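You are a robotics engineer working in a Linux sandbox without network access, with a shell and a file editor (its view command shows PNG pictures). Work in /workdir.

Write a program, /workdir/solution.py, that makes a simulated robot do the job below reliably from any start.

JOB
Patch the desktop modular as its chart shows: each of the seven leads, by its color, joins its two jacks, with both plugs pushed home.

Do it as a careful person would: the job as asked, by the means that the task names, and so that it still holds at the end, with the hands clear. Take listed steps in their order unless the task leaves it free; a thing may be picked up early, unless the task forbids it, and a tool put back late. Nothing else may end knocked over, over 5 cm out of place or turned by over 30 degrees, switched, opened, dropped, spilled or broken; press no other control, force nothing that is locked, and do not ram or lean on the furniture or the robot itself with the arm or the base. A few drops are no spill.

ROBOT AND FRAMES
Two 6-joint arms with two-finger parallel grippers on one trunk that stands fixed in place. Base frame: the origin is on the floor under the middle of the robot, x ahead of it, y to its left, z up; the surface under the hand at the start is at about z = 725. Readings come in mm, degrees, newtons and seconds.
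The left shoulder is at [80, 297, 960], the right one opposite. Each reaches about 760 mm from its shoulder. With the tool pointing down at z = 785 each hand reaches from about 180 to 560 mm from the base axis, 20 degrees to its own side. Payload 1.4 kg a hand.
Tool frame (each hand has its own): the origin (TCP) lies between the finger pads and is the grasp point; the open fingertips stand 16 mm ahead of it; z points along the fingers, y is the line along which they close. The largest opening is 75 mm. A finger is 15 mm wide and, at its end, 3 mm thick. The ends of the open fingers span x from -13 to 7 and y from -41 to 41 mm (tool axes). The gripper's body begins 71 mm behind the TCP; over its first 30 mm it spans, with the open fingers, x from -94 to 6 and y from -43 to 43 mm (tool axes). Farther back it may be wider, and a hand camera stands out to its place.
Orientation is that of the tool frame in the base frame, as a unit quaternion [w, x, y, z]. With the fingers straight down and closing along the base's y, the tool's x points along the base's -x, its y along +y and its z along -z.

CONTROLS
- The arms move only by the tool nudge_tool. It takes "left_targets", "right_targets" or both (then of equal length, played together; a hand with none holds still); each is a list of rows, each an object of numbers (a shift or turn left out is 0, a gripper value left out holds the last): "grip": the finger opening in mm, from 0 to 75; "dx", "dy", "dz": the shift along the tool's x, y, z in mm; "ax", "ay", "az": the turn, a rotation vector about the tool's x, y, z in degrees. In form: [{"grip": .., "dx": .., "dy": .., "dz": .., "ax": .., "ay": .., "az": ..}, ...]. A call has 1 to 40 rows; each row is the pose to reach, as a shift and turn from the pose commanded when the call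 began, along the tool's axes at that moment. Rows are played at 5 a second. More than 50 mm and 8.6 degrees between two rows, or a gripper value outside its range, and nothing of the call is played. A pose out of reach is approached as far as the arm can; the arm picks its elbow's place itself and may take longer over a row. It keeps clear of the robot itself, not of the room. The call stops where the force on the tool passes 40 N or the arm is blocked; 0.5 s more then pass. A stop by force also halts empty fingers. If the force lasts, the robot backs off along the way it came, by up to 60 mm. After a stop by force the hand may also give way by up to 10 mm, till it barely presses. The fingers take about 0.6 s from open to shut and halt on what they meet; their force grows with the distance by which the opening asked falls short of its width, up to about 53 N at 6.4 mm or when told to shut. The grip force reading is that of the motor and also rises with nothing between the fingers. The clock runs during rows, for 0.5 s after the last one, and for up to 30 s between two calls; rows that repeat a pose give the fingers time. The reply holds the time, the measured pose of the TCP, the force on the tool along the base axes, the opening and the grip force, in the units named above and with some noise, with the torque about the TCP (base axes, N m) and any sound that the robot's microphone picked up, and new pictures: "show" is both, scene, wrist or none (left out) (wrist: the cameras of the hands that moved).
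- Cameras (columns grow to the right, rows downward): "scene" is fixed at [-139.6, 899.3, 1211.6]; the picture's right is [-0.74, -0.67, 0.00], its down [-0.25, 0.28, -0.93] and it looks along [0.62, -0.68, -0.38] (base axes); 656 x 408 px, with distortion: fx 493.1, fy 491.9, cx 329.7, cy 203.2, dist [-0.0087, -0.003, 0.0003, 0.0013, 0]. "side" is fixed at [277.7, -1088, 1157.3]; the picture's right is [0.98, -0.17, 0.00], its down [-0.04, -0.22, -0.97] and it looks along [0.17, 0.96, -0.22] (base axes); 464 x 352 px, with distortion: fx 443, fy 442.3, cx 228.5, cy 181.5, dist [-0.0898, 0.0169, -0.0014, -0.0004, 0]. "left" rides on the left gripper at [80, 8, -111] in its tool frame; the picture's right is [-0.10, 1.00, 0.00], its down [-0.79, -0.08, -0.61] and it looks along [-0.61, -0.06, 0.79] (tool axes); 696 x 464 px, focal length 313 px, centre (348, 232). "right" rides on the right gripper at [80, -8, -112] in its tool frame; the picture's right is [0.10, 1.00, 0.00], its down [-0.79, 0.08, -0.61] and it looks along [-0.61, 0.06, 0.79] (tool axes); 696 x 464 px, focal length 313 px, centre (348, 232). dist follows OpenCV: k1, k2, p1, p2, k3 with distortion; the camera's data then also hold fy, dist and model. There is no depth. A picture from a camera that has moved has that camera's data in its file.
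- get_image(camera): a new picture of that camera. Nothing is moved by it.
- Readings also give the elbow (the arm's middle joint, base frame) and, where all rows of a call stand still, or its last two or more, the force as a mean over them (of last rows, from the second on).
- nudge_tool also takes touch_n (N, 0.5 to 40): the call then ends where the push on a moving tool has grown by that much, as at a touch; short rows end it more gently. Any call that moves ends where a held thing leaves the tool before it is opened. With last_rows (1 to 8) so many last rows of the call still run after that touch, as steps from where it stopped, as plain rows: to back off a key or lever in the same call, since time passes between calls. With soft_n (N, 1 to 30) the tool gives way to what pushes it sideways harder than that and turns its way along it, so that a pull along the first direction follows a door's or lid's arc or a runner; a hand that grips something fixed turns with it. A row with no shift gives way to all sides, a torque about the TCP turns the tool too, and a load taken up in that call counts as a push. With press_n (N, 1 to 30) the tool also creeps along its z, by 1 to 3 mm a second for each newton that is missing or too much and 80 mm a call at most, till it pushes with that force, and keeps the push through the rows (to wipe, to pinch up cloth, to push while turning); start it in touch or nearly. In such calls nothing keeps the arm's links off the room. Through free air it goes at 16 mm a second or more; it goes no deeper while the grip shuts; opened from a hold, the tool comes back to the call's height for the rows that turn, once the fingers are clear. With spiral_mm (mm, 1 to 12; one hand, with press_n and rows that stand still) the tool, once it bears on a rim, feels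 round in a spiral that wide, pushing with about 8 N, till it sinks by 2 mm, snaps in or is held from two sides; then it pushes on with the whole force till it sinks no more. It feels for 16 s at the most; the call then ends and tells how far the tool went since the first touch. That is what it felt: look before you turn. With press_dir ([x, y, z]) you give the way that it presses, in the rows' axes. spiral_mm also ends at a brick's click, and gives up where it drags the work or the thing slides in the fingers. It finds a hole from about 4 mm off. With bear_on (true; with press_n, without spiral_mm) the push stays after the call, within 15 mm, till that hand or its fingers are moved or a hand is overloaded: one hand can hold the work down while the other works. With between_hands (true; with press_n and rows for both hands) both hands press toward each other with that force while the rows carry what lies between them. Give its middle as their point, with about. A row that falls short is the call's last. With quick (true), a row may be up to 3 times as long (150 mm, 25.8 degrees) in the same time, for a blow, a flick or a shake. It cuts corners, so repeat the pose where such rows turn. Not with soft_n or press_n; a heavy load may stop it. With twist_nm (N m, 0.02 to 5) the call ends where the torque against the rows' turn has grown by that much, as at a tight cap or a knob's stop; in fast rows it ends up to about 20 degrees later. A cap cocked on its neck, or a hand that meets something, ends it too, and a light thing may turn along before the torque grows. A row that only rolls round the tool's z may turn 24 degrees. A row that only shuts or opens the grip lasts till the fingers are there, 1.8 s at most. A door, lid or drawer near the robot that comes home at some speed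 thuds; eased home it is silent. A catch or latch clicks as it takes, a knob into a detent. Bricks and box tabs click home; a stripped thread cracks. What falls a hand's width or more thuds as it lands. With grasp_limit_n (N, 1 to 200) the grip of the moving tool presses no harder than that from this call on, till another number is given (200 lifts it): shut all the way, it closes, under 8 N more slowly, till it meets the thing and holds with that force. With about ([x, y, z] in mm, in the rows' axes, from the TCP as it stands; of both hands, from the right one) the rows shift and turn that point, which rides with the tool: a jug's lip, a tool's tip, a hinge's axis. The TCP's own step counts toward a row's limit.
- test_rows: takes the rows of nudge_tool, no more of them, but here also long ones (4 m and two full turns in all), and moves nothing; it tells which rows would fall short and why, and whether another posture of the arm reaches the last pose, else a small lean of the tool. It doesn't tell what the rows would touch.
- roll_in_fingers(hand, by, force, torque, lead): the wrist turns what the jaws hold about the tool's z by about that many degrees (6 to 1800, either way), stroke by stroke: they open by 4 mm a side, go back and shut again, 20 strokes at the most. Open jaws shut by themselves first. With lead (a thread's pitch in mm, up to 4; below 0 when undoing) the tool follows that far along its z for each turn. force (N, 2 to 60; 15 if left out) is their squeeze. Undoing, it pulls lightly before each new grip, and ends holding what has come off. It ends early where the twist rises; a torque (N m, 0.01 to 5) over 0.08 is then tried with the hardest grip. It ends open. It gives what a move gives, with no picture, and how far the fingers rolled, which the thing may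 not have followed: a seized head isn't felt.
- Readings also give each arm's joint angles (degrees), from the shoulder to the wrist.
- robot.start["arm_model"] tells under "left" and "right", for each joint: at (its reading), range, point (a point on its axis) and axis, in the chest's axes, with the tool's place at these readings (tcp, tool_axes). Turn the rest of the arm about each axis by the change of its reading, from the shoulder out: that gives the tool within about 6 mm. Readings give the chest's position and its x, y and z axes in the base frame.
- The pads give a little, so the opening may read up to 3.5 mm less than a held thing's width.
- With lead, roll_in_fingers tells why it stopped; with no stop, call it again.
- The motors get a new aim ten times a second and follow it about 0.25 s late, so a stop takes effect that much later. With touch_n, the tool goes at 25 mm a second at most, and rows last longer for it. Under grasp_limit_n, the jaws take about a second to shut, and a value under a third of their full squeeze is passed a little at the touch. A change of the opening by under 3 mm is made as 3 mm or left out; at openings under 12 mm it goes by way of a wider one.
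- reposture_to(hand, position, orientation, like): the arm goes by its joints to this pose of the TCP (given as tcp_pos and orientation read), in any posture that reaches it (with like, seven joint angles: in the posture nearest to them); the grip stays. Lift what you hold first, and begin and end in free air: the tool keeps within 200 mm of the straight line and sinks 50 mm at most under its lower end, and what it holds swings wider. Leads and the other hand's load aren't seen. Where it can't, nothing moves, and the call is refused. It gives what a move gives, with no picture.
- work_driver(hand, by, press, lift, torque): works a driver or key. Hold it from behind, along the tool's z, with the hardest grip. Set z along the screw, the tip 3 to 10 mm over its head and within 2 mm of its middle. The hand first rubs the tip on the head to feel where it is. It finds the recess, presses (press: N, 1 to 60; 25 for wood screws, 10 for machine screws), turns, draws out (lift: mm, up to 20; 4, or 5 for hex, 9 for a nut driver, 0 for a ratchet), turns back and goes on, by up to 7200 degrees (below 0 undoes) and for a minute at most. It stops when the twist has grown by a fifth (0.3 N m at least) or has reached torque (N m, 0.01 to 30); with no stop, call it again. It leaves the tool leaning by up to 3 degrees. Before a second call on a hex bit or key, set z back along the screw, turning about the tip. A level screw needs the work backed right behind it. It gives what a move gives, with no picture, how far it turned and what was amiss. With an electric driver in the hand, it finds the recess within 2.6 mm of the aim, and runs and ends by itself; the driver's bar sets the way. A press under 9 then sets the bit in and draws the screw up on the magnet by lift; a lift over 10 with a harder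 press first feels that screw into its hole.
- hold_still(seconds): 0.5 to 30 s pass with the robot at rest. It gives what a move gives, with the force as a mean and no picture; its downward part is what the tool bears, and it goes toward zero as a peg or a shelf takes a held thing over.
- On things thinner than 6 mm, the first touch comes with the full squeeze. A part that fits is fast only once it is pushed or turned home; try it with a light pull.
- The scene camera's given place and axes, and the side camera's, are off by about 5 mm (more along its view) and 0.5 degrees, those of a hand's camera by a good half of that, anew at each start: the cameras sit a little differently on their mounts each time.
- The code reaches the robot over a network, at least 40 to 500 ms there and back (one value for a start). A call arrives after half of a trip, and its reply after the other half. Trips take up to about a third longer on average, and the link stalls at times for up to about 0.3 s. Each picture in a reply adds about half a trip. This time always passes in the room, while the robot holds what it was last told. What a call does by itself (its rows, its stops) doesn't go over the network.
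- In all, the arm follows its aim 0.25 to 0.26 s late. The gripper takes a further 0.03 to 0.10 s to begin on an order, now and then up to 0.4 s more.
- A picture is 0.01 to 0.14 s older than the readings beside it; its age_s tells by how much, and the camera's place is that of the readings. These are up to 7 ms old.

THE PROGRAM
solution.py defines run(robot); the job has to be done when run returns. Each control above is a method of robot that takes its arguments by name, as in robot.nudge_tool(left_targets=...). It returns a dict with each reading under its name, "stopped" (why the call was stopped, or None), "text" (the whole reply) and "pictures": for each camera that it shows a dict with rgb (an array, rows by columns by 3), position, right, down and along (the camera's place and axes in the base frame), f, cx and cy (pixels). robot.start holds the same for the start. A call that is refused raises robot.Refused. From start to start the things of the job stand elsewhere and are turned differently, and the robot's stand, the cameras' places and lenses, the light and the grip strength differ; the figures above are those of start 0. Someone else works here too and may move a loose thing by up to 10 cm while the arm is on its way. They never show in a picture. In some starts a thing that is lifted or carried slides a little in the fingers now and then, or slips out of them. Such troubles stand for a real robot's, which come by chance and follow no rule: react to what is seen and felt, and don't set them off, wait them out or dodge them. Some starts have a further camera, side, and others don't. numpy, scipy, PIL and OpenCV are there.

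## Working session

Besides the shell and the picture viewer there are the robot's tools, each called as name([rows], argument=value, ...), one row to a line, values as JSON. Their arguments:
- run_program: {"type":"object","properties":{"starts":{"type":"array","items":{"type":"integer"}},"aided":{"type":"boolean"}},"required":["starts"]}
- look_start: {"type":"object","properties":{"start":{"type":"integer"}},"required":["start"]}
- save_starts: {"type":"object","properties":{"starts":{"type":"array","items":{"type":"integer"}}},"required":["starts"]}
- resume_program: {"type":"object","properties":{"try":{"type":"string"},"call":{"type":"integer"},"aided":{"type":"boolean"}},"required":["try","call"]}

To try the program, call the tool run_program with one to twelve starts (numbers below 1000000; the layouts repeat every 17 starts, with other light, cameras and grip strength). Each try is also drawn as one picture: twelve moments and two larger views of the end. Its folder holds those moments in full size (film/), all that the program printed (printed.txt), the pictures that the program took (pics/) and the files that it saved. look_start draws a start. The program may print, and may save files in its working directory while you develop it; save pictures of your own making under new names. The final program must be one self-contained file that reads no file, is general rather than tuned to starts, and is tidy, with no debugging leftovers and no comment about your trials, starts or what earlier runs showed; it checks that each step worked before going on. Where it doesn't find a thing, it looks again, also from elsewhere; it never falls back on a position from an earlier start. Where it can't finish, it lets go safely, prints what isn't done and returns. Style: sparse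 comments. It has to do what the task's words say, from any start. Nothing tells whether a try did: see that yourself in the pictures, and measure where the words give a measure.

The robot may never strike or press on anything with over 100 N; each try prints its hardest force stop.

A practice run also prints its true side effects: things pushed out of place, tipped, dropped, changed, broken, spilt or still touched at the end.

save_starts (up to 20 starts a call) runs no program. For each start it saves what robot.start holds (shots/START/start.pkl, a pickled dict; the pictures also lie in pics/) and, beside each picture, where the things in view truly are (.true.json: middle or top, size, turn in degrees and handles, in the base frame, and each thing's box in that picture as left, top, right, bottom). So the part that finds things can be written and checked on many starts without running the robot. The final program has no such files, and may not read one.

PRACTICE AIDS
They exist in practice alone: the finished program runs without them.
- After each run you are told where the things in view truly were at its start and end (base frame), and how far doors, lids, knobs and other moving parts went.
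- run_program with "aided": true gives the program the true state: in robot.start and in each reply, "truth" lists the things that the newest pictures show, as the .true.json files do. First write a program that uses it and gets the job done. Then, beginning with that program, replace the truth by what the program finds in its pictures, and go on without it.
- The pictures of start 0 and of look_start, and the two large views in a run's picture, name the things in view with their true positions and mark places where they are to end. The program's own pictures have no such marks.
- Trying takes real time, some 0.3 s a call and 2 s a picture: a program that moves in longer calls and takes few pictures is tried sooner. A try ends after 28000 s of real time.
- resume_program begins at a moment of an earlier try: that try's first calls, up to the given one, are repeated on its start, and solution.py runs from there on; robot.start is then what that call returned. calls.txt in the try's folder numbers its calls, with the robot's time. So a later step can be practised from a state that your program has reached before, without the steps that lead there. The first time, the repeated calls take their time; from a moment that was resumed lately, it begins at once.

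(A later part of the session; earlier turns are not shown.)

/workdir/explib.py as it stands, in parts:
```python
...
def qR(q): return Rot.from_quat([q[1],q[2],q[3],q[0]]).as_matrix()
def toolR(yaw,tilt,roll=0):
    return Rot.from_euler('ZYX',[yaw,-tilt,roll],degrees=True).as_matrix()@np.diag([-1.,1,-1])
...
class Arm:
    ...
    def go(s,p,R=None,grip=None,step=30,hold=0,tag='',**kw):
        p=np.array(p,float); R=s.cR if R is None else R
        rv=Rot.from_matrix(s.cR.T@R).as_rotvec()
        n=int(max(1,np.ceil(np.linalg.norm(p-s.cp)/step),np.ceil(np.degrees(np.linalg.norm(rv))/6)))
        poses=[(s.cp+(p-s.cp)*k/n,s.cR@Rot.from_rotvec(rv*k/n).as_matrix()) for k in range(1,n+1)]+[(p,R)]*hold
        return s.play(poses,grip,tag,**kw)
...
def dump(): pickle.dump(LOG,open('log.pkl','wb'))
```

View /workdir/v/a.png

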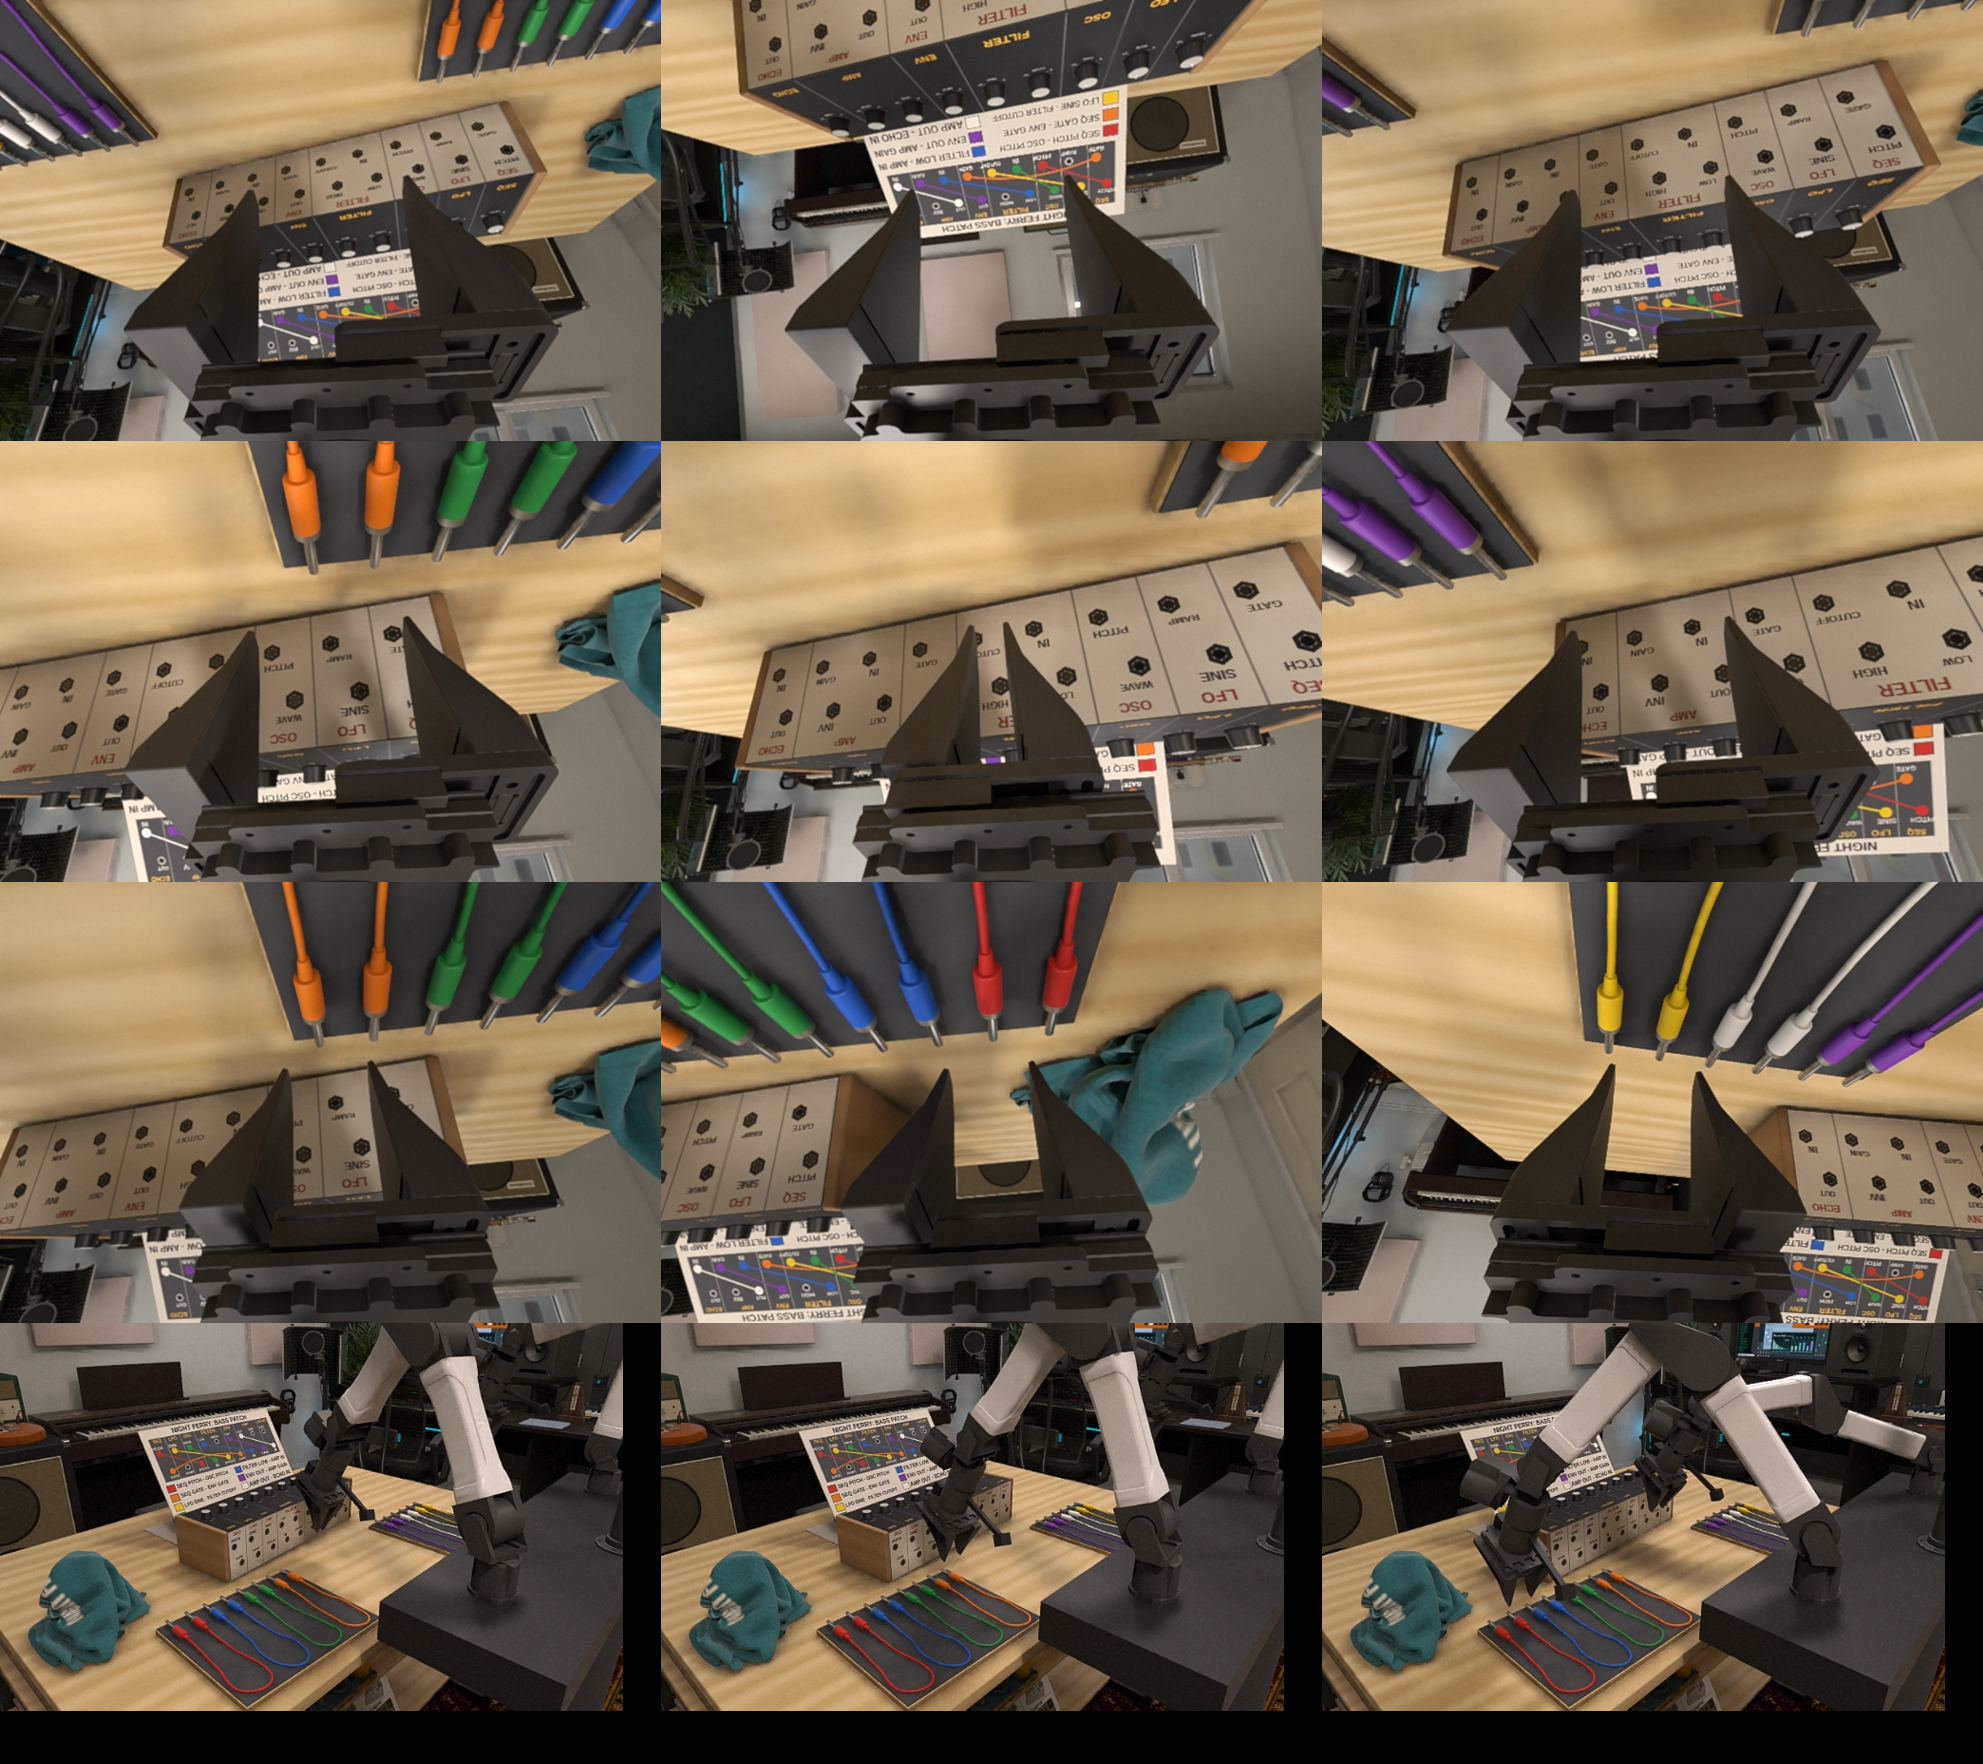

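```bash
cd /workdir; cat > kin.py <<'E'
import numpy as np
from scipy.spatial.transform import Rotation as Rot
class Kin:
    def __init__(s,m,chest=(0,0,960)):
        k=[0,1,3,4,5,6]
        s.q0=np.radians(np.array(m['at'])[k]); s.lim=np.radians(np.array(m['range'])[k])
        s.pt=np.array(m['point'])[k]+chest; s.ax=np.array(m['axis'])[k]; s.ax/=np.linalg.norm(s.ax,axis=1)[:,None]
        s.p=np.array(m['tcp'])+chest; s.R=Rot.from_matrix(np.array(m['tool_axes']).T).as_matrix()
    def fk(s,q,jac=False):
        R=np.eye(3); t=np.zeros(3); P=[];A=[]
        for i in range(6):
            P.append(R@s.pt[i]+t); A.append(R@s.ax[i])
            Ri=Rot.from_rotvec(s.ax[i]*(q[i]-s.q0[i])).as_matrix()
            t=t+R@(s.pt[i]-Ri@s.pt[i]); R=R@Ri
        p=R@s.p+t
        if jac:
            A=np.array(A);P=np.array(P)
            return p,R@s.R,np.vstack([np.cross(A,p-P).T,A.T])
        return p,R@s.R
    def ik(s,p,R,q):
        q=q.copy()
        for _ in range(60):
            pp,RR,J=s.fk(q,True)
            e=np.r_[p-pp,200*Rot.from_matrix(R@RR.T).as_rotvec()]; J[3:]*=200
            if np.linalg.norm(e)<1e-3: break
            d=np.linalg.solve(J.T@J+4*np.eye(6),J.T@e); d*=min(1,.3/np.abs(d).max())
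            q=np.clip(q+d,s.lim[:,0],s.lim[:,1])
        return q,np.linalg.norm(e)
E
python3 - <<'E'
import pickle,numpy as np
from kin import *
from explib import *
d=pickle.load(open('shots/0/start.pkl','rb'))
K={s:Kin(d['arm_model'][s]) for s in('left','right')}
for l in pickle.load(open('runs/002_start0/log.pkl','rb')):
    s=l['side'];o=l['o'];k=K[s]
    q=np.radians(np.array(o[s+'_joint angles'])[[0,1,3,4,5,6]])
    p,R=k.fk(q); pm=np.array(o[s+'_tcp_pos']); Rm=qR(o[s+'_orientation'])
    qm,_=k.ik(pm,Rm,q); qc,e=k.ik(l['cp'],l['cR'],q)
    _,_,J=k.fk(qm,True); J[:3]/=1000
    tau=J.T@np.r_[o[s+'_contact_force'],o[s+'_moment']]
    print(s[0],'fkerr %.1f'%np.linalg.norm(p-pm),np.degrees(qm),'c-q',np.degrees(qc-qm),'tau',tau)
E
```

```text
r fkerr 0.5 [ 11.01  -6.99 117.54  51.58  94.61  12.02] c-q [ 0.11 -0.83  0.99 -1.94 -0.83 -1.56] tau [ 0.06 -0.42 -1.45 -0.92 -0.07  0.11]
l fkerr 0.1 [ 18.43   3.06 110.82  40.97  97.73  15.77] c-q [ 0.3  -1.45  1.14 -3.2   1.51  0.6 ] tau [-0.15 -0.38 -1.56 -1.08  0.05  0.01]
l fkerr 0.4 [ 18.07   0.61 114.04  14.16 103.63  11.52] c-q [-0.14 -1.1   1.33 -2.7   0.97 -1.  ] tau [ 0.39 -0.78 -1.87 -1.08 -0.21  0.1 ]
l fkerr 0.1 [ 17.39  12.15 117.3   19.24  99.28  14.08] c-q [-0.29  1.07  0.66  0.69 -0.82  0.85] tau [ 0.27 -0.24  0.01  0.08 -0.07  0.03]
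l fkerr 0.2 [ -4.61  26.23 115.68   9.61  88.92  -2.91] c-q [ 0.03  0.86 -1.13 -1.17 -1.2  -1.05] tau [ 0.2   0.47  1.71  1.11 -0.1   0.1 ]
l fkerr 0.2 [ 14.69  27.48 113.08   9.17  95.83  11.81] c-q [ 0.24  1.78 -2.19  1.52  1.58  1.2 ] tau [ 0.19  0.09  1.07  0.72 -0.08 -0.09]
l fkerr 0.5 [ 32.68  38.91  92.88  20.01 104.38  27.86] c-q [-0.06  1.31 -1.19  2.14  1.26  1.14] tau [-0.31  0.41  1.59  1.13  0.16 -0.17]
l fkerr 0.6 [ 15.39  30.88 110.59  11.93  98.89  14.83] c-q [-0.46 -1.62  0.31 -1.24 -1.48 -1.82] tau [ 0.   -0.44 -1.62 -1.02  0.02  0.11]
l fkerr 0.6 [ 15.18  30.94 110.41  11.75  98.2   13.93] c-q [-0.3  -1.43  0.07 -0.9  -0.82 -0.97] tau [ 0.18  0.57 -0.39 -0.44 -0.1   0.1 ]
l fkerr 0.4 [ 15.13  30.88 110.58  11.47  98.04  13.67] c-q [-0.31 -1.12 -0.52 -0.47 -0.69 -0.76] tau [ 0.33  0.45 -0.21 -0.26 -0.12  0.08]
l fkerr 0.4 [ 15.13  30.88 110.58  11.47  98.04  13.67] c-q [-0.36 -0.86 -0.93 -0.32 -0.72 -0.81] tau [-0.    0.52  0.43  0.17  0.    0.02]
l fkerr 0.6 [ 15.11  30.87 110.55  11.52  98.03  13.65] c-q [-0.29 -1.1  -0.48 -0.52 -0.68 -0.74] tau [ 0.5   0.37 -0.   -0.07 -0.23  0.12]
l fkerr 0.2 [ 15.1   30.86 110.51  11.57  98.03  13.65] c-q [-0.23 -1.35 -0.03 -0.72 -0.65 -0.69] tau [ 0.33  0.3  -0.54 -0.44 -0.15  0.11]
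l fkerr 0.2 [ 15.12  30.79 110.64  11.4   98.06  13.64] c-q [-0.18 -1.53  0.26 -0.71 -0.66 -0.63] tau [-0.05  0.22 -1.07 -0.81 -0.01  0.08]
l fkerr 0.3 [ 15.08  30.76 110.66  11.37  97.91  13.53] c-q [-0.09 -1.76  0.65 -0.83 -0.48 -0.47] tau [-0.39 -0.1  -1.49 -1.04  0.14  0.05]
l fkerr 0.6 [ 15.11  30.62 110.89  11.28  97.93  13.55] c-q [-0.07 -1.88  0.84 -0.9  -0.47 -0.44] tau [ 0.47 -0.48 -1.67 -1.06 -0.14  0.12]
l fkerr 0.3 [ 15.16  30.17 111.56  11.07  97.95  13.6 ] c-q [-0.06 -1.68  0.58 -0.84 -0.46 -0.44] tau [ 0.45  0.05 -1.2  -0.84 -0.16  0.07]
l fkerr 0.2 [ 15.09  30.19 111.5   11.11  97.94  13.65] c-q [-0.05 -1.44  0.23 -0.73 -0.48 -0.54] tau [ 0.13  0.14 -0.73 -0.55 -0.07  0.09]
l fkerr 0.1 [ 15.08  30.18 111.51  11.11  97.94  13.63] c-q [-0.09 -1.18 -0.19 -0.57 -0.51 -0.57] tau [ 0.2   0.49 -0.27 -0.3  -0.08  0.08]
l fkerr 0.3 [ 15.04  30.21 111.55  11.03  97.92  13.6 ] c-q [-0.1  -0.96 -0.65 -0.34 -0.51 -0.59] tau [-0.15  0.22 -0.06 -0.1   0.07  0.05]
l fkerr 0.3 [ 15.03  30.21 111.52  11.06  97.92  13.59] c-q [-0.32 -1.03 -0.5  -0.44 -0.62 -0.77] tau [ 0.33  0.85  0.19 -0.11 -0.15  0.1 ]
l fkerr 0.3 [ 14.86  30.19 111.48  11.1   97.81  13.33] c-q [-0.36 -1.07 -0.34 -0.55 -0.62 -0.69] tau [ 0.51  0.27 -0.23 -0.24 -0.21  0.1 ]
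l fkerr 0.6 [ 14.7   30.17 111.54  11.03  97.74  13.18] c-q [-0.41 -1.12 -0.29 -0.56 -0.65 -0.74] tau [ 0.53  0.51 -0.1  -0.21 -0.21  0.12]
l fkerr 0.7 [ 14.69  30.17 111.51  11.06  97.73  13.18] c-q [-0.19 -1.05 -0.38 -0.52 -0.54 -0.54] tau [ 0.03  0.42 -0.01 -0.13  0.02  0.03]
l fkerr 0.6 [ 14.72  30.16 111.49  11.09  97.75  13.2 ] c-q [-0.01 -0.98 -0.47 -0.47 -0.45 -0.38] tau [ 0.08  0.29 -0.1  -0.15 -0.03  0.04]
l fkerr 0.4 [ 14.96  30.23 111.43  11.1   97.83  13.3 ] c-q [-0.03 -0.98 -0.53 -0.41 -0.43 -0.29] tau [-0.03  0.63  0.32  0.07  0.01  0.02]
l fkerr 0.6 [ 15.05  30.17 111.41  11.18  97.85  13.28] c-q [ 0.09 -0.85 -0.64 -0.42 -0.34 -0.08] tau [-0.03  0.81  0.62  0.23  0.02 -0.01]
l fkerr 0.7 [ 15.1   30.17 111.38  11.22  97.86  13.32] c-q [ 0.26 -0.77 -0.73 -0.38 -0.25  0.07] tau [ 0.07  0.44  0.61  0.32 -0.02 -0.01]
l fkerr 0.9 [ 15.12  30.19 111.33  11.26  97.88  13.34] c-q [ 0.45 -0.71 -0.8  -0.34 -0.16  0.24] tau [-0.35  0.43  0.48  0.24  0.17 -0.09]
l fkerr 0.4 [ 15.13  30.12 111.47  11.06  97.91  13.33] c-q [ 0.22 -0.72 -0.81 -0.22 -0.3   0.06] tau [-0.01  0.62  0.27  0.04 -0.   -0.02]
l fkerr 0.4 [ 15.12  30.12 111.44  11.08  97.91  13.31] c-q [ 0.03 -0.79 -0.67 -0.32 -0.4  -0.12] tau [ 0.04  0.36  0.15  0.01 -0.05  0.03]
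l fkerr 0.5 [ 14.94  30.18 111.4   11.05  97.85  13.27] c-q [-0.01 -0.92 -0.51 -0.36 -0.45 -0.26] tau [-0.12  0.32 -0.02 -0.11  0.03 -0.01]
l fkerr 0.5 [ 14.88  30.16 111.4   11.07  97.85  13.32] c-q [ 0.05 -1.1  -0.61 -0.08 -0.45 -0.31] tau [ 0.41  0.59  0.56  0.24 -0.19  0.04]
l fkerr 0.2 [ 14.92  30.15 111.33  11.15  97.87  13.36] c-q [ 0.01 -1.28 -0.64  0.14 -0.46 -0.35] tau [-0.01  0.8   0.27 -0.06 -0.03  0.02]
l fkerr 0.3 [ 14.93  30.15 111.28  11.2   97.85  13.26] c-q [ 0.   -1.47 -0.71  0.39 -0.44 -0.25] tau [-0.24  1.13  0.91  0.31  0.08 -0.  ]
l fkerr 0.5 [ 14.89  30.09 111.38  11.04  97.85  13.21] c-q [ 0.04 -1.23 -0.69  0.25 -0.45 -0.2 ] tau [-0.04  1.52  1.14  0.33 -0.02  0.09]
l fkerr 0.2 [ 14.93  30.11 111.32  11.08  97.87  13.24] c-q [ 0.   -1.05 -0.53 -0.09 -0.47 -0.23] tau [ 0.29  0.62  0.68  0.3  -0.12  0.04]
l fkerr 0.2 [ 14.96  30.12 111.3   11.09  97.89  13.27] c-q [-0.03 -0.87 -0.41 -0.4  -0.48 -0.26] tau [ 0.29  0.37  0.4   0.17 -0.11  0.05]
l fkerr 0.2 [ 14.91  30.12 111.3   11.09  97.86  13.23] c-q [ 0.02 -0.67 -0.3  -0.7  -0.46 -0.22] tau [ 0.16  0.45  0.28  0.08 -0.04  0.05]
l fkerr 0.3 [ 14.89  30.14 111.28  11.1   97.86  13.21] c-q [ 0.04 -0.49 -0.18 -1.   -0.45 -0.2 ] tau [ 0.29  0.2  -0.01 -0.04 -0.08  0.01]
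l fkerr 0.4 [ 14.85  30.07 111.39  10.92  97.75  13.18] c-q [ 0.08 -0.22 -0.18 -1.13 -0.35 -0.17] tau [ 0.05  0.08 -0.11 -0.07  0.04 -0.01]
l fkerr 0.5 [ 14.83  30.07 111.36  10.95  97.74  13.17] c-q [ 0.1  -0.42 -0.26 -0.85 -0.34 -0.16] tau [ 0.04  0.33  0.15  0.04  0.05 -0.03]
l fkerr 0.1 [ 14.9   30.07 111.31  10.99  97.78  13.23] c-q [ 0.03 -0.63 -0.31 -0.6  -0.37 -0.22] tau [-0.02 -0.06 -0.19 -0.07  0.04 -0.02]
l fkerr 0.5 [ 14.83  30.04 111.31  11.02  97.74  13.16] c-q [ 0.11 -0.79 -0.41 -0.33 -0.34 -0.15] tau [-0.45  0.53  0.26  0.04  0.18 -0.03]
l fkerr 0.7 [ -5.42  10.33 118.97  19.4   88.47  -3.44] c-q [ 0.14 -1.03  1.44  1.   -1.1  -1.13] tau [-0.42 -0.29 -1.15 -0.82  0.19 -0.03]
l fkerr 0.4 [ -4.8   21.83 123.81   5.72  87.86  -4.02] c-q [ 0.76  0.67  0.98 -2.95  0.12  0.52] tau [-0.03 -0.3  -0.41 -0.16 -0.   -0.06]
l fkerr 0.5 [-35.82  35.43 101.67  15.99  74.22 -30.82] c-q [ 0.03  1.12 -1.01  1.71 -1.21 -1.15] tau [ 0.3   0.17  1.35  0.96 -0.15  0.21]
r fkerr 0.4 [ 19.05  26.48 117.49   9.49  98.45  16.22] c-q [ 0.47  1.29 -1.37 -1.93  1.16  0.84] tau [ 0.01  0.45  1.5   1.   -0.02 -0.14]
r fkerr 0.4 [ 29.49  26.68 102.9   21.33 103.02  25.14] c-q [ 0.26  1.2  -0.87  2.14  1.35  1.19] tau [ 0.04  0.09  1.27  0.92  0.02 -0.15]
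r fkerr 0.6 [ 40.25  49.8   72.81  31.69 107.78  35.09] c-q [ 0.23  1.09 -0.81  1.7   1.16  1.37] tau [-0.42  0.69  1.74  1.31  0.15 -0.23]
r fkerr 0.4 [ 47.02  76.31  19.3   57.97 110.35  41.6 ] c-q [6.09 2.33 0.5  3.99 3.19 7.35] tau [-0.01 -0.8  -0.09  0.53  0.06 -0.12]
```

```bash
cd /workdir; python3 - <<'E'
import cv2
P='runs/002_start0/pics/'
i=cv2.imread(P+'007_left.png')[110:290,396:696]
j=cv2.imread(P+'006_left.png')[0:150,250:550]
cv2.imwrite('v/c.png',cv2.resize(cv2.vconcat([i,j]),None,fx=4,fy=4,interpolation=cv2.INTER_CUBIC))
E
```

```text
(no output)
```

View /workdir/v/c.png

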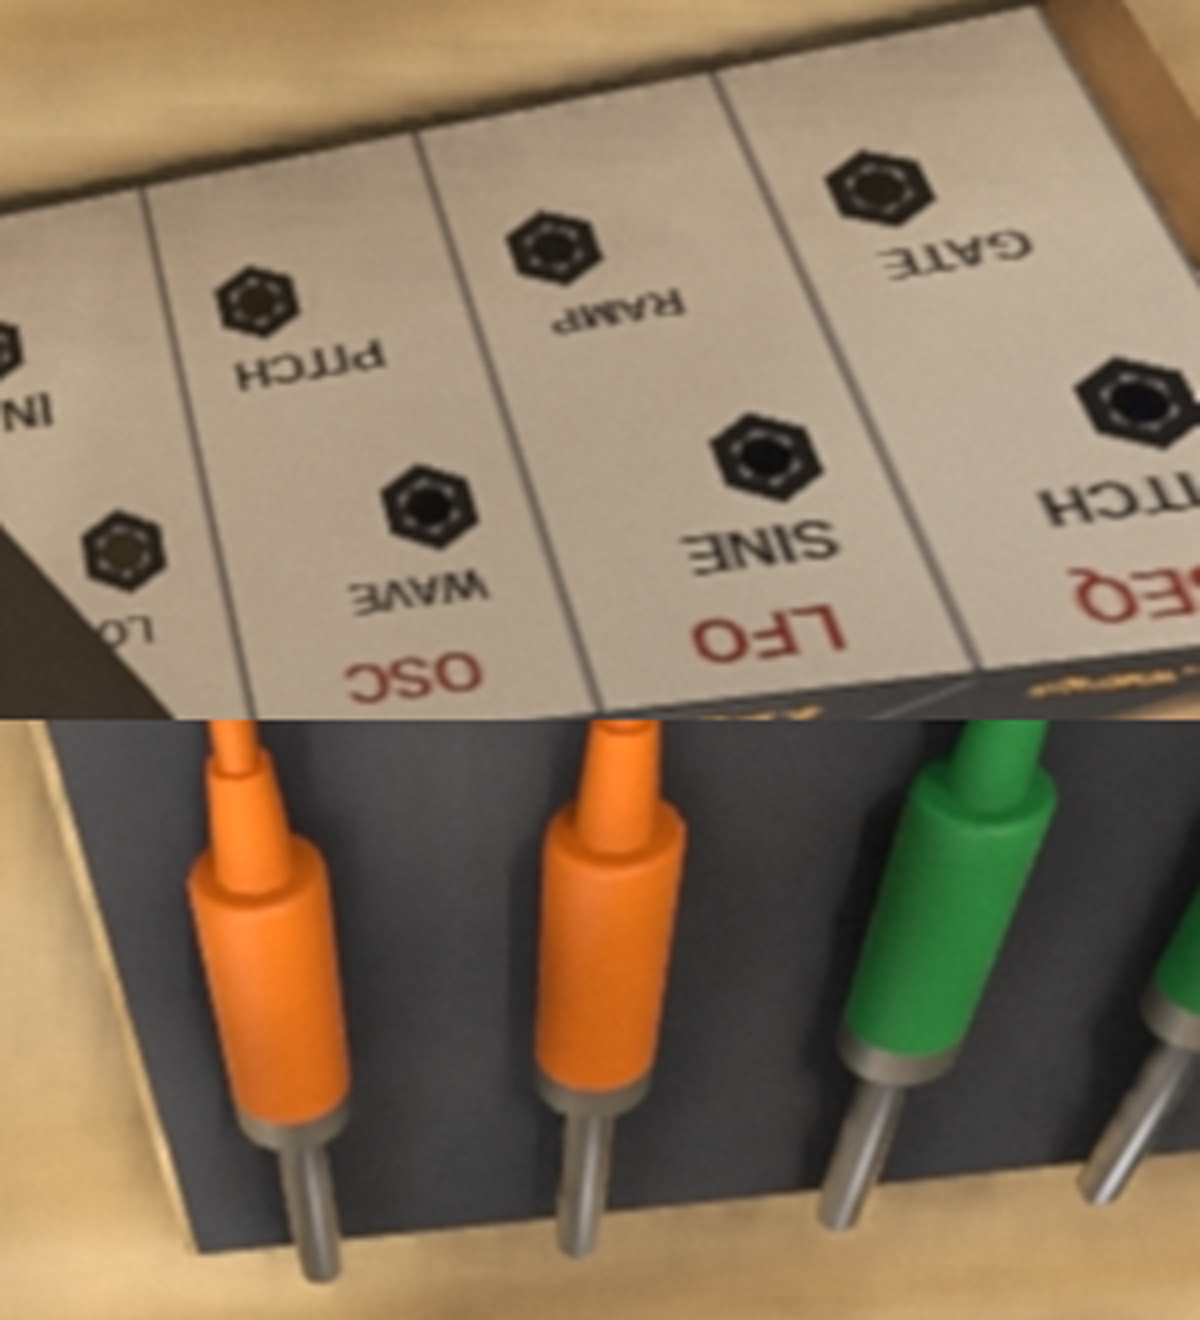

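```bash
cd /workdir; cat > vis0.py <<'E'
import numpy as np, cv2, json
from scipy.spatial.transform import Rotation as Rot
from scipy.optimize import least_squares
from scipy import ndimage as ndi
def load(f):
    c=json.load(open(f+'.json')); c['rgb']=cv2.imread(f+'.png')[:,:,::-1].copy()
    return c
def blobs(rgb):
    g=cv2.GaussianBlur(rgb.astype(np.float32).mean(2),(0,0),0.7)
    bg=cv2.morphologyEx(g,cv2.MORPH_CLOSE,cv2.getStructuringElement(cv2.MORPH_ELLIPSE,(45,45)))
    r=g/(bg+1)
    m=ndi.binary_fill_holes(r<0.6)
    lab,n=ndi.label(m); out=[]
    for i,sl in enumerate(ndi.find_objects(lab)):
        mm=lab[sl]==i+1; a=mm.sum()
        if a<20 or a>1500: continue
        y,x=np.nonzero(mm); C=np.cov(x,y,bias=True); ev=np.linalg.eigvalsh(C)
        if ev[0]<ev[1]*.15 or a/(4*np.pi*np.sqrt(ev.prod()))<.95: continue
        y0,y1,x0,x1=max(sl[0].start-2,0),sl[0].stop+2,max(sl[1].start-2,0),sl[1].stop+2
        M=lab[y0:y1,x0:x1]==i+1
        w=np.clip((0.85-r[y0:y1,x0:x1])/.5,0,1)*ndi.binary_dilation(M); w[ndi.binary_erosion(M)]=1
        cy,cx=ndi.center_of_mass(w); out.append((cx+x0,cy+y0,a))
    return np.array(out)
def grid(p=47.3,s=9,h=21): return np.array([[0,(4-c)*p+sg*s,sg*h] for sg in(1,-1) for c in range(9)])
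def proj(c,R,t,P):
    X=(P-t)@R; return X[:,:2]/X[:,2:]*c['f']+[c['cx'],c['cy']]
def camR(c): return Rot.from_matrix(np.array([c['right'],c['down'],c['along']]).T).as_matrix()
E
cat > t1.py <<'E'
from vis0 import *
import glob
np.set_printoptions(precision=2,suppress=True,linewidth=200)
Rp=Rot.from_euler('z',4,degrees=True).as_matrix(); tp=np.array([569,178,778.5])
obs=[]
for f in sorted(glob.glob('runs/002_start0/pics/*.png')):
    if 'scene' in f or 'side' in f: continue
    c=load(f[:-4]); B=blobs(c['rgb']); P=grid()@Rp.T+tp
    R=camR(c); t=np.array(c['position']); uv=proj(c,R,t,P)
    best=(0,)
    for j in range(18):
        for b in B:
            d=b[:2]-uv[j]
            if np.linalg.norm(d)>32: continue
            D=np.linalg.norm(uv[:,None]+d-B[None,:,:2],axis=2); sc=np.clip(1-D.min(1)/14,0,1).sum()-np.linalg.norm(d)*.03
            if sc>best[0]: best=(sc,d)
    if best[0]<2: print(f,'none'); continue
    uv=uv+best[1]; x=np.zeros(6)
    for th in(12,6,3):
        D=np.linalg.norm(uv[:,None]-B[None,:,:2],axis=2); ok=D.min(1)<th; m=B[D.argmin(1)[ok],:2]
        fn=lambda x:proj(c,Rot.from_rotvec(x[:3],degrees=True).as_matrix()@R,t+x[3:],P)
        x=least_squares(lambda x:np.r_[(fn(x)[ok]-m).ravel(),x[:3]*.02,x[3:]*.005],x,loss='soft_l1').x; uv=fn(x)
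    r=uv[ok]-m
    # true tcp shift
    dR=Rot.from_rotvec(x[:3],degrees=True).as_matrix(); tc=R@np.array([0,-2,137.])
    print(f[-14:],ok.sum(),'rms %.2f'%np.sqrt((r**2).mean()),t,'rot',x[:3],'cam',x[3:],'tcp',x[3:]+dR@tc-tc)
    if ok.sum()>=8: obs.append((c,R,t,ok,m,x))
def res(z):
    P=grid(47.3,z[0],z[1])@Rp.T+tp; out=[]
    for k,(c,R,t,ok,m,_) in enumerate(obs):
        x=z[5+6*k:11+6*k]; c=dict(c,f=313+z[2],cx=348+z[3],cy=232+z[4])
        out.append((proj(c,Rot.from_rotvec(x[:3],degrees=True).as_matrix()@R,t+x[3:],P[ok])-m).ravel())
    return np.r_[np.concatenate(out),z[2]*10,z[3:5]*10]
s=least_squares(res,np.r_[9,21,0,0,0,np.concatenate([o[5] for o in obs])],loss='soft_l1',f_scale=.3); print(s.x[:5],np.sqrt((s.fun**2).mean()))
E
python3 t1.py
```

```text
s/000_left.png 9 rms 0.04 [ 226.2  260.1 1107.4] rot [ 0.43  1.48 -4.16] cam [20.02  2.15 -0.37] tcp [16.4  -2.87 -2.53]
/000_right.png 10 rms 0.17 [ 188.8  -32.8 1109.3] rot [ 0.37 -0.64  1.16] cam [ 3.75  1.14 -4.9 ] tcp [ 4.75  3.51 -3.91]
/001_right.png 13 rms 0.18 [ 215.2 -256.5 1031.3] rot [-0.39 -0.45  0.63] cam [-3.29  2.28 -2.74] tcp [-2.72  3.   -1.88]
s/002_left.png 16 rms 0.09 [ 271.6  210.2 1009.1] rot [ 2.38  3.78 -3.87] cam [11.5   3.04  2.87] tcp [ 6.3  -2.27 -5.52]
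runs/002_start0/pics/003_left.png none
s/005_left.png 17 rms 0.16 [311.8 207.  933.6] rot [ 2.54  1.15 -3.68] cam [15.04 -1.22  1.44] tcp [13.27 -7.17 -1.63]
s/006_left.png 12 rms 0.19 [346.9 336.3 869.4] rot [ 1.39  2.15 -3.15] cam [ 13.43 -10.29   1.59] tcp [ 10.81 -15.61  -3.2 ]
s/007_left.png 15 rms 0.28 [351.3 211.4 869.2] rot [ 2.24  1.82 -3.92] cam [13.14  1.92 -0.17] tcp [10.35 -4.5  -4.76]
s/008_left.png 11 rms 0.57 [357.2  67.3 871.1] rot [ 2.8   1.31 -4.14] cam [11.01  7.51 -1.16] tcp [ 8.63  1.03 -4.82]
s/012_left.png 14 rms 0.29 [352.4 206.8 860.7] rot [ 2.28  1.9  -3.72] cam [11.88 -2.63 -0.71] tcp [ 9.32 -8.2  -5.12]
s/016_left.png 14 rms 0.29 [352.5 206.8 861. ] rot [ 2.29  1.9  -3.72] cam [11.93 -2.5  -0.92] tcp [ 9.37 -8.06 -5.35]
s/019_left.png 14 rms 0.28 [349.5 207.4 861. ] rot [ 2.28  1.95 -3.67] cam [11.94 -2.16 -0.6 ] tcp [ 9.32 -7.62 -5.13]
s/023_left.png 14 rms 0.28 [349.8 207.9 860.9] rot [ 2.28  1.86 -3.72] cam [11.77 -2.62 -0.54] tcp [ 9.26 -8.2  -4.88]
s/026_left.png 14 rms 0.28 [350.2 210.3 861.2] rot [ 2.25  1.92 -3.72] cam [12.03 -3.05 -0.47] tcp [ 9.43 -8.67 -4.94]
s/030_left.png 14 rms 0.28 [350.2 209.  861.4] rot [ 2.24  1.92 -3.58] cam [12.26 -1.58 -0.52] tcp [ 9.68 -6.91 -5.  ]
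s/033_left.png 14 rms 0.27 [350.  207.9 861.4] rot [ 2.24  1.92 -3.48] cam [12.64 -0.57 -0.38] tcp [10.07 -5.71 -4.85]
s/037_left.png 14 rms 0.28 [350.7 209.1 861.8] rot [ 2.25  1.93 -3.63] cam [12.15 -1.96 -0.56] tcp [ 9.55 -7.4  -5.07]
s/040_left.png 14 rms 0.28 [350.9 209.  862.2] rot [ 2.26  1.94 -3.62] cam [12.19 -1.93 -0.75] tcp [ 9.59 -7.34 -5.27]
s/044_left.png 14 rms 0.28 [351.2 208.7 862.3] rot [ 2.24  1.89 -3.6 ] cam [12.19 -1.7  -0.64] tcp [ 9.64 -7.09 -5.07]
s/047_left.png 14 rms 0.28 [351.5 209.  862.2] rot [ 2.25  1.89 -3.65] cam [12.06 -2.04 -0.47] tcp [ 9.51 -7.54 -4.9 ]
s/051_left.png 14 rms 0.28 [351.7 209.3 862.3] rot [ 2.26  1.92 -3.65] cam [12.1  -2.37 -0.38] tcp [ 9.52 -7.87 -4.88]
s/053_left.png 14 rms 0.19 [318.6 336.1 864.8] rot [ 1.35  2.43 -3.32] cam [13.76 -4.15  4.39] tcp [10.64 -9.88 -1.06]
s/054_left.png 6 rms 0.05 [320.3 552.3 860.7] rot [ 0.3   1.28 -2.68] cam [ 19.08 -15.43  -1.06] tcp [ 17.61 -21.04  -3.9 ]
/055_right.png 8 rms 0.11 [ 319.1 -191.4  861.7] rot [-1.21 -0.26  0.62] cam [-8.73 -8.88  0.89] tcp [-8.57 -8.77  1.25]
/057_right.png 11 rms 0.35 [356.8  10.9 872.2] rot [-0.77 -1.04  1.11] cam [  6.26 -13.73  -3.55] tcp [  6.93 -11.95  -1.42]
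/058_right.png 16 rms 0.29 [365.6 105.5 879.4] rot [ 0.08 -1.41  1.36] cam [13.96 -9.85 -4.75] tcp [14.71 -6.74 -1.57]
[ 8.88 20.72 -0.    0.   -0.  ] 0.11185351262904704
```

```bash
cd /workdir; python3 - <<'E'
import json,glob,cv2,numpy as np
np.set_printoptions(precision=0,suppress=True,linewidth=200)
for s in range(17):
  for cam in('left','right'):
    im=cv2.imread(f'shots/{s}/pics/000_{cam}.png'); hsv=cv2.cvtColor(im.astype(np.float32)/255,cv2.COLOR_BGR2HSV)
    out={}
    for t in json.load(open(f'shots/{s}/pics/000_{cam}.true.json'))['things']:
        l,tp,r,b=t['box']; n=t['name'].split()[0]
        if 'plug' in t['name'] or n=='purple':
            h=hsv[tp:b+1,l:r+1].reshape(-1,3)
            if n=='purple': h=h[(h[:,0]>250)&(h[:,0]<320)]
            if len(h)<50: continue
            c=h[:,1]*h[:,2]; k=h[c>np.percentile(c,88)]; k[:,0]=(k[:,0]+30)%360-30
            out[n[:3]]=tuple(int(x) for x in np.median(k,0)*[1,100,100])
    h=hsv[:250].reshape(-1,3); k=h[(h[:,0]>20)&(h[:,0]<65)&(h[:,1]>.1)&(h[:,1]<.65)&(h[:,2]>.4)]
    print(s,cam[0],out,'wood',np.percentile(k,[5,50,95],axis=0).T.ravel()*np.repeat([1,100,100],3))
E
```

```text
0 l {'red': (2, 73, 79), 'ora': (25, 80, 96), 'yel': (46, 76, 91), 'gre': (128, 59, 57), 'blu': (220, 69, 70), 'pur': (278, 51, 51)} wood [33. 35. 37. 36. 41. 47. 46. 75. 87.]
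0 r {'red': (2, 70, 67), 'ora': (24, 78, 85), 'yel': (46, 81, 94), 'gre': (23, 74, 71), 'blu': (221, 66, 57), 'pur': (279, 51, 56)} wood [33. 35. 36. 34. 41. 49. 45. 75. 87.]
1 l {'red': (2, 73, 72), 'ora': (25, 83, 89), 'yel': (46, 78, 90), 'gre': (128, 58, 52), 'blu': (220, 70, 57), 'pur': (277, 51, 49)} wood [33. 36. 37. 31. 41. 47. 44. 71. 82.]Traceback (most recent call last):
  File "<stdin>", line 8, in <module>
KeyError: 'box'
```

```bash
cd /workdir; python3 - <<'E'
import json,glob,cv2,numpy as np
np.set_printoptions(precision=0,suppress=True,linewidth=200)
for s in range(17):
  for cam in('left','right'):
    im=cv2.imread(f'shots/{s}/pics/000_{cam}.png'); hsv=cv2.cvtColor(im.astype(np.float32)/255,cv2.COLOR_BGR2HSV)
    out={}
    for t in json.load(open(f'shots/{s}/pics/000_{cam}.true.json'))['things']:
        if 'box' not in t: continue
        l,tp,r,b=t['box']; n=t['name'].split()[0]
        if (n in('yellow','purple'))!=(cam=='right'): continue
        if 'plug' in t['name'] or n=='purple':
            h=hsv[tp:b+1,l:r+1].reshape(-1,3)
            if n=='purple': h=h[(h[:,0]>250)&(h[:,0]<320)]
            if len(h)<50: continue
            c=h[:,1]*h[:,2]; k=h[c>np.percentile(c,88)]; k[:,0]=(k[:,0]+30)%360-30
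            if len(k): out[n[:3]]=tuple(int(x) for x in np.median(k,0)*[1,100,100])
    h=hsv[:250].reshape(-1,3); k=h[(h[:,0]>20)&(h[:,0]<65)&(h[:,1]>.1)&(h[:,1]<.65)&(h[:,2]>.4)]
    print(s,cam[0],str(out).replace(' ',''),'wood',np.percentile(k,[5,50,95],axis=0).T.ravel()*np.repeat([1,100,100],3))
E
```

```text
0 l {'red':(2,73,79),'ora':(25,80,96),'gre':(128,59,57),'blu':(220,69,70)} wood [33. 35. 37. 36. 41. 47. 46. 75. 87.]
0 r {'yel':(46,81,94),'pur':(279,51,56)} wood [33. 35. 36. 34. 41. 49. 45. 75. 87.]
1 l {'red':(2,73,72),'ora':(25,83,89),'gre':(128,58,52),'blu':(220,70,57)} wood [33. 36. 37. 31. 41. 47. 44. 71. 82.]
1 r {'yel':(47,82,94),'pur':(279,51,55)} wood [33. 36. 38. 36. 43. 48. 45. 76. 89.]
2 l {'red':(1,72,70),'ora':(25,80,87),'gre':(132,59,55),'blu':(221,71,72)} wood [32. 35. 37. 30. 36. 43. 56. 71. 81.]
2 r {'yel':(45,83,90),'pur':(279,53,59)} wood [30. 33. 35. 35. 42. 48. 53. 72. 87.]
3 l {'ora':(27,82,99),'gre':(125,57,72),'blu':(217,67,98)} wood [ 32.  38.  59.  12.  34.  48.  43.  98. 100.]
3 r {'yel':(50,77,98)} wood [ 36.  38.  56.  25.  40.  51.  54.  96. 100.]
4 l {'red':(2,76,58),'ora':(25,81,84),'gre':(129,61,50),'blu':(220,72,61)} wood [34. 37. 39. 33. 39. 46. 54. 67. 77.]
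4 r {'yel':(50,72,99),'pur':(274,54,61)} wood [ 33.  37.  43.  31.  40.  50.  49.  92. 100.]
5 l {'red':(3,76,60),'ora':(26,83,88),'gre':(127,61,49),'blu':(218,71,53)} wood [35. 38. 40. 33. 42. 49. 45. 69. 90.]
5 r {'yel':(48,78,96),'pur':(285,51,68)} wood [34. 37. 39. 37. 43. 50. 44. 71. 95.]
6 l {'red':(2,73,78),'ora':(23,76,96),'gre':(129,57,59),'blu':(221,69,76)} wood [29. 32. 35. 26. 38. 46. 47. 78. 91.]
6 r {'yel':(47,79,94),'pur':(275,56,63)} wood [32. 35. 37. 33. 38. 44. 58. 73. 86.]
7 l {'red':(3,80,68),'ora':(25,84,98),'gre':(119,53,56),'blu':(219,64,52)} wood [ 28.  31.  34.  38.  49.  56.  48.  84. 100.]
7 r {'yel':(48,80,95),'pur':(282,49,67)} wood [35. 37. 40. 37. 44. 51. 46. 82. 95.]
8 l {'ora':(24,80,85),'gre':(123,53,61),'blu':(218,64,72)} wood [34. 37. 40. 26. 43. 51. 42. 78. 95.]
8 r {'yel':(48,75,94),'pur':(288,46,68)} wood [ 30.  38.  56.  16.  39.  51.  46.  96. 100.]
9 l {'red':(3,74,62),'ora':(26,82,91),'gre':(126,56,53),'blu':(219,71,55)} wood [35. 37. 39. 27. 40. 47. 48. 71. 87.]
9 r {'yel':(49,80,89),'pur':(277,49,64)} wood [37. 39. 41. 35. 41. 47. 46. 73. 85.]
10 l {'red':(3,72,85),'ora':(27,74,98),'gre':(128,58,71),'blu':(218,68,83)} wood [37. 39. 43. 25. 38. 45. 56. 87. 96.]
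10 r {'yel':(48,77,95)} wood [34. 37. 42. 33. 44. 51. 53. 87. 96.]
11 l {'red':(4,78,74),'ora':(27,81,97),'gre':(125,60,61),'blu':(218,68,65)} wood [35. 37. 40. 29. 42. 50. 55. 81. 95.]
11 r {'yel':(46,88,97),'pur':(310,46,67)} wood [ 37.  40.  48.  42.  55.  62.  50.  87. 100.]
12 l {'red':(3,72,60),'ora':(26,84,79),'gre':(128,61,52),'blu':(219,72,57)} wood [37. 39. 42. 28. 41. 49. 44. 62. 71.]
12 r {'yel':(47,83,98),'pur':(287,51,74)} wood [ 35.  37.  47.  34.  44.  51.  49.  80. 100.]
13 l {'red':(2,73,82),'ora':(23,77,93),'gre':(129,54,44),'blu':(221,68,69)} wood [32. 36. 39. 21. 36. 45. 43. 61. 89.]
13 r {'yel':(46,82,95),'pur':(281,50,60)} wood [34. 36. 37. 37. 43. 49. 44. 74. 95.]
14 l {'red':(4,80,64),'ora':(25,82,87),'gre':(125,59,54),'blu':(219,70,60)} wood [32. 35. 37. 32. 47. 54. 44. 66. 81.]
14 r {'yel':(46,82,98),'pur':(287,49,56)} wood [ 32.  34.  37.  39.  48.  53.  45.  84. 100.]
15 l {'red':(3,75,87),'ora':(33,45,52),'gre':(124,51,57),'blu':(220,67,71)} wood [32. 35. 36. 27. 41. 49. 46. 73. 91.]
15 r {'yel':(46,81,90),'pur':(282,51,56)} wood [33. 36. 38. 37. 43. 51. 45. 73. 86.]
16 l {'red':(5,78,99),'ora':(34,77,99),'gre':(120,54,86),'blu':(219,65,91)} wood [ 22.  39.  60.  19.  39.  53.  45.  99. 100.]
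16 r {'yel':(44,83,89),'pur':(291,50,61)} wood [31. 34. 40. 34. 47. 54. 47. 78. 93.]
```

```bash
cd /workdir; cat > e2.py <<'E'
def run(robot):
    t0=time.time()
    T=robot.start['truth']
    print(type(T), T.keys() if isinstance(T,dict) else T[0])
    T=T['things'] if isinstance(T,dict) else T
    pl={}
    for t in T:
        if 'plug' in t['name']: pl.setdefault(t['name'].split()[0],[]).append(t['centre'])
    o=np.array(min(pl['orange'],key=lambda c:c[1])); 
    X,Y=o[0]+115,o[1]-146
    y=np.array(max(pl['yellow'],key=lambda c:c[1])) if 'yellow' in pl else o-[0,500,0]
    L=Arm(robot,'left'); Rr=Arm(robot,'right')
    Rr.go([300,-350,980],toolR(0,10),grip=75)
    def look(A,p,yaw,tilt,g,tag):
        A.go(p,toolR(yaw,tilt),grip=g,hold=3,show='wrist',tag=tag)
    look(L,[330,180,960],0,40,75,'survey')
    look(L,[360,Y,900],0,40,0,'survey')
    look(L,[X-20,Y,1000],0,65,0,'chart')
    look(L,[X-160,Y+170,900],-25,35,34,'cal')
    look(L,[X-160,Y-150,900],20,35,34,'cal')
    look(L,[X-85,Y-170,805],0,30,14,'near')
    look(L,[X-85,Y,770],0,30,14,'near')
    look(L,[X-85,Y+190,810],0,30,14,'near')
    look(L,o+[-20,110,120],0,0,34,'top')
    look(L,o+[-10,0,55],0,30,34,'hover')
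    look(L,o+[-10,222,55],0,30,34,'hover')
    look(L,[300,450,980],0,10,75,'park')
    look(Rr,[360,Y-200,900],20,40,0,'survey')
    look(Rr,[X-160,-200,900],35,35,34,'cal')
    look(Rr,[X-120,Y-170,820],0,30,14,'near')
    look(Rr,y+[-20,60,120],0,0,34,'top')
    look(Rr,y+[-10,0,55],0,30,34,'hover')
    look(Rr,y+[-10,74,55],0,30,34,'hover')
    look(Rr,[330,-120,930],80,52,75,'side')
    L.go([350,150,900],toolR(0,0),grip=14)
    Rr.go(Rr.cp,show='wrist',tag='side')
    print(time.time()-t0)
    dump()
E
cat explib.py e2.py > solution.py
```

```text
(no output)
```

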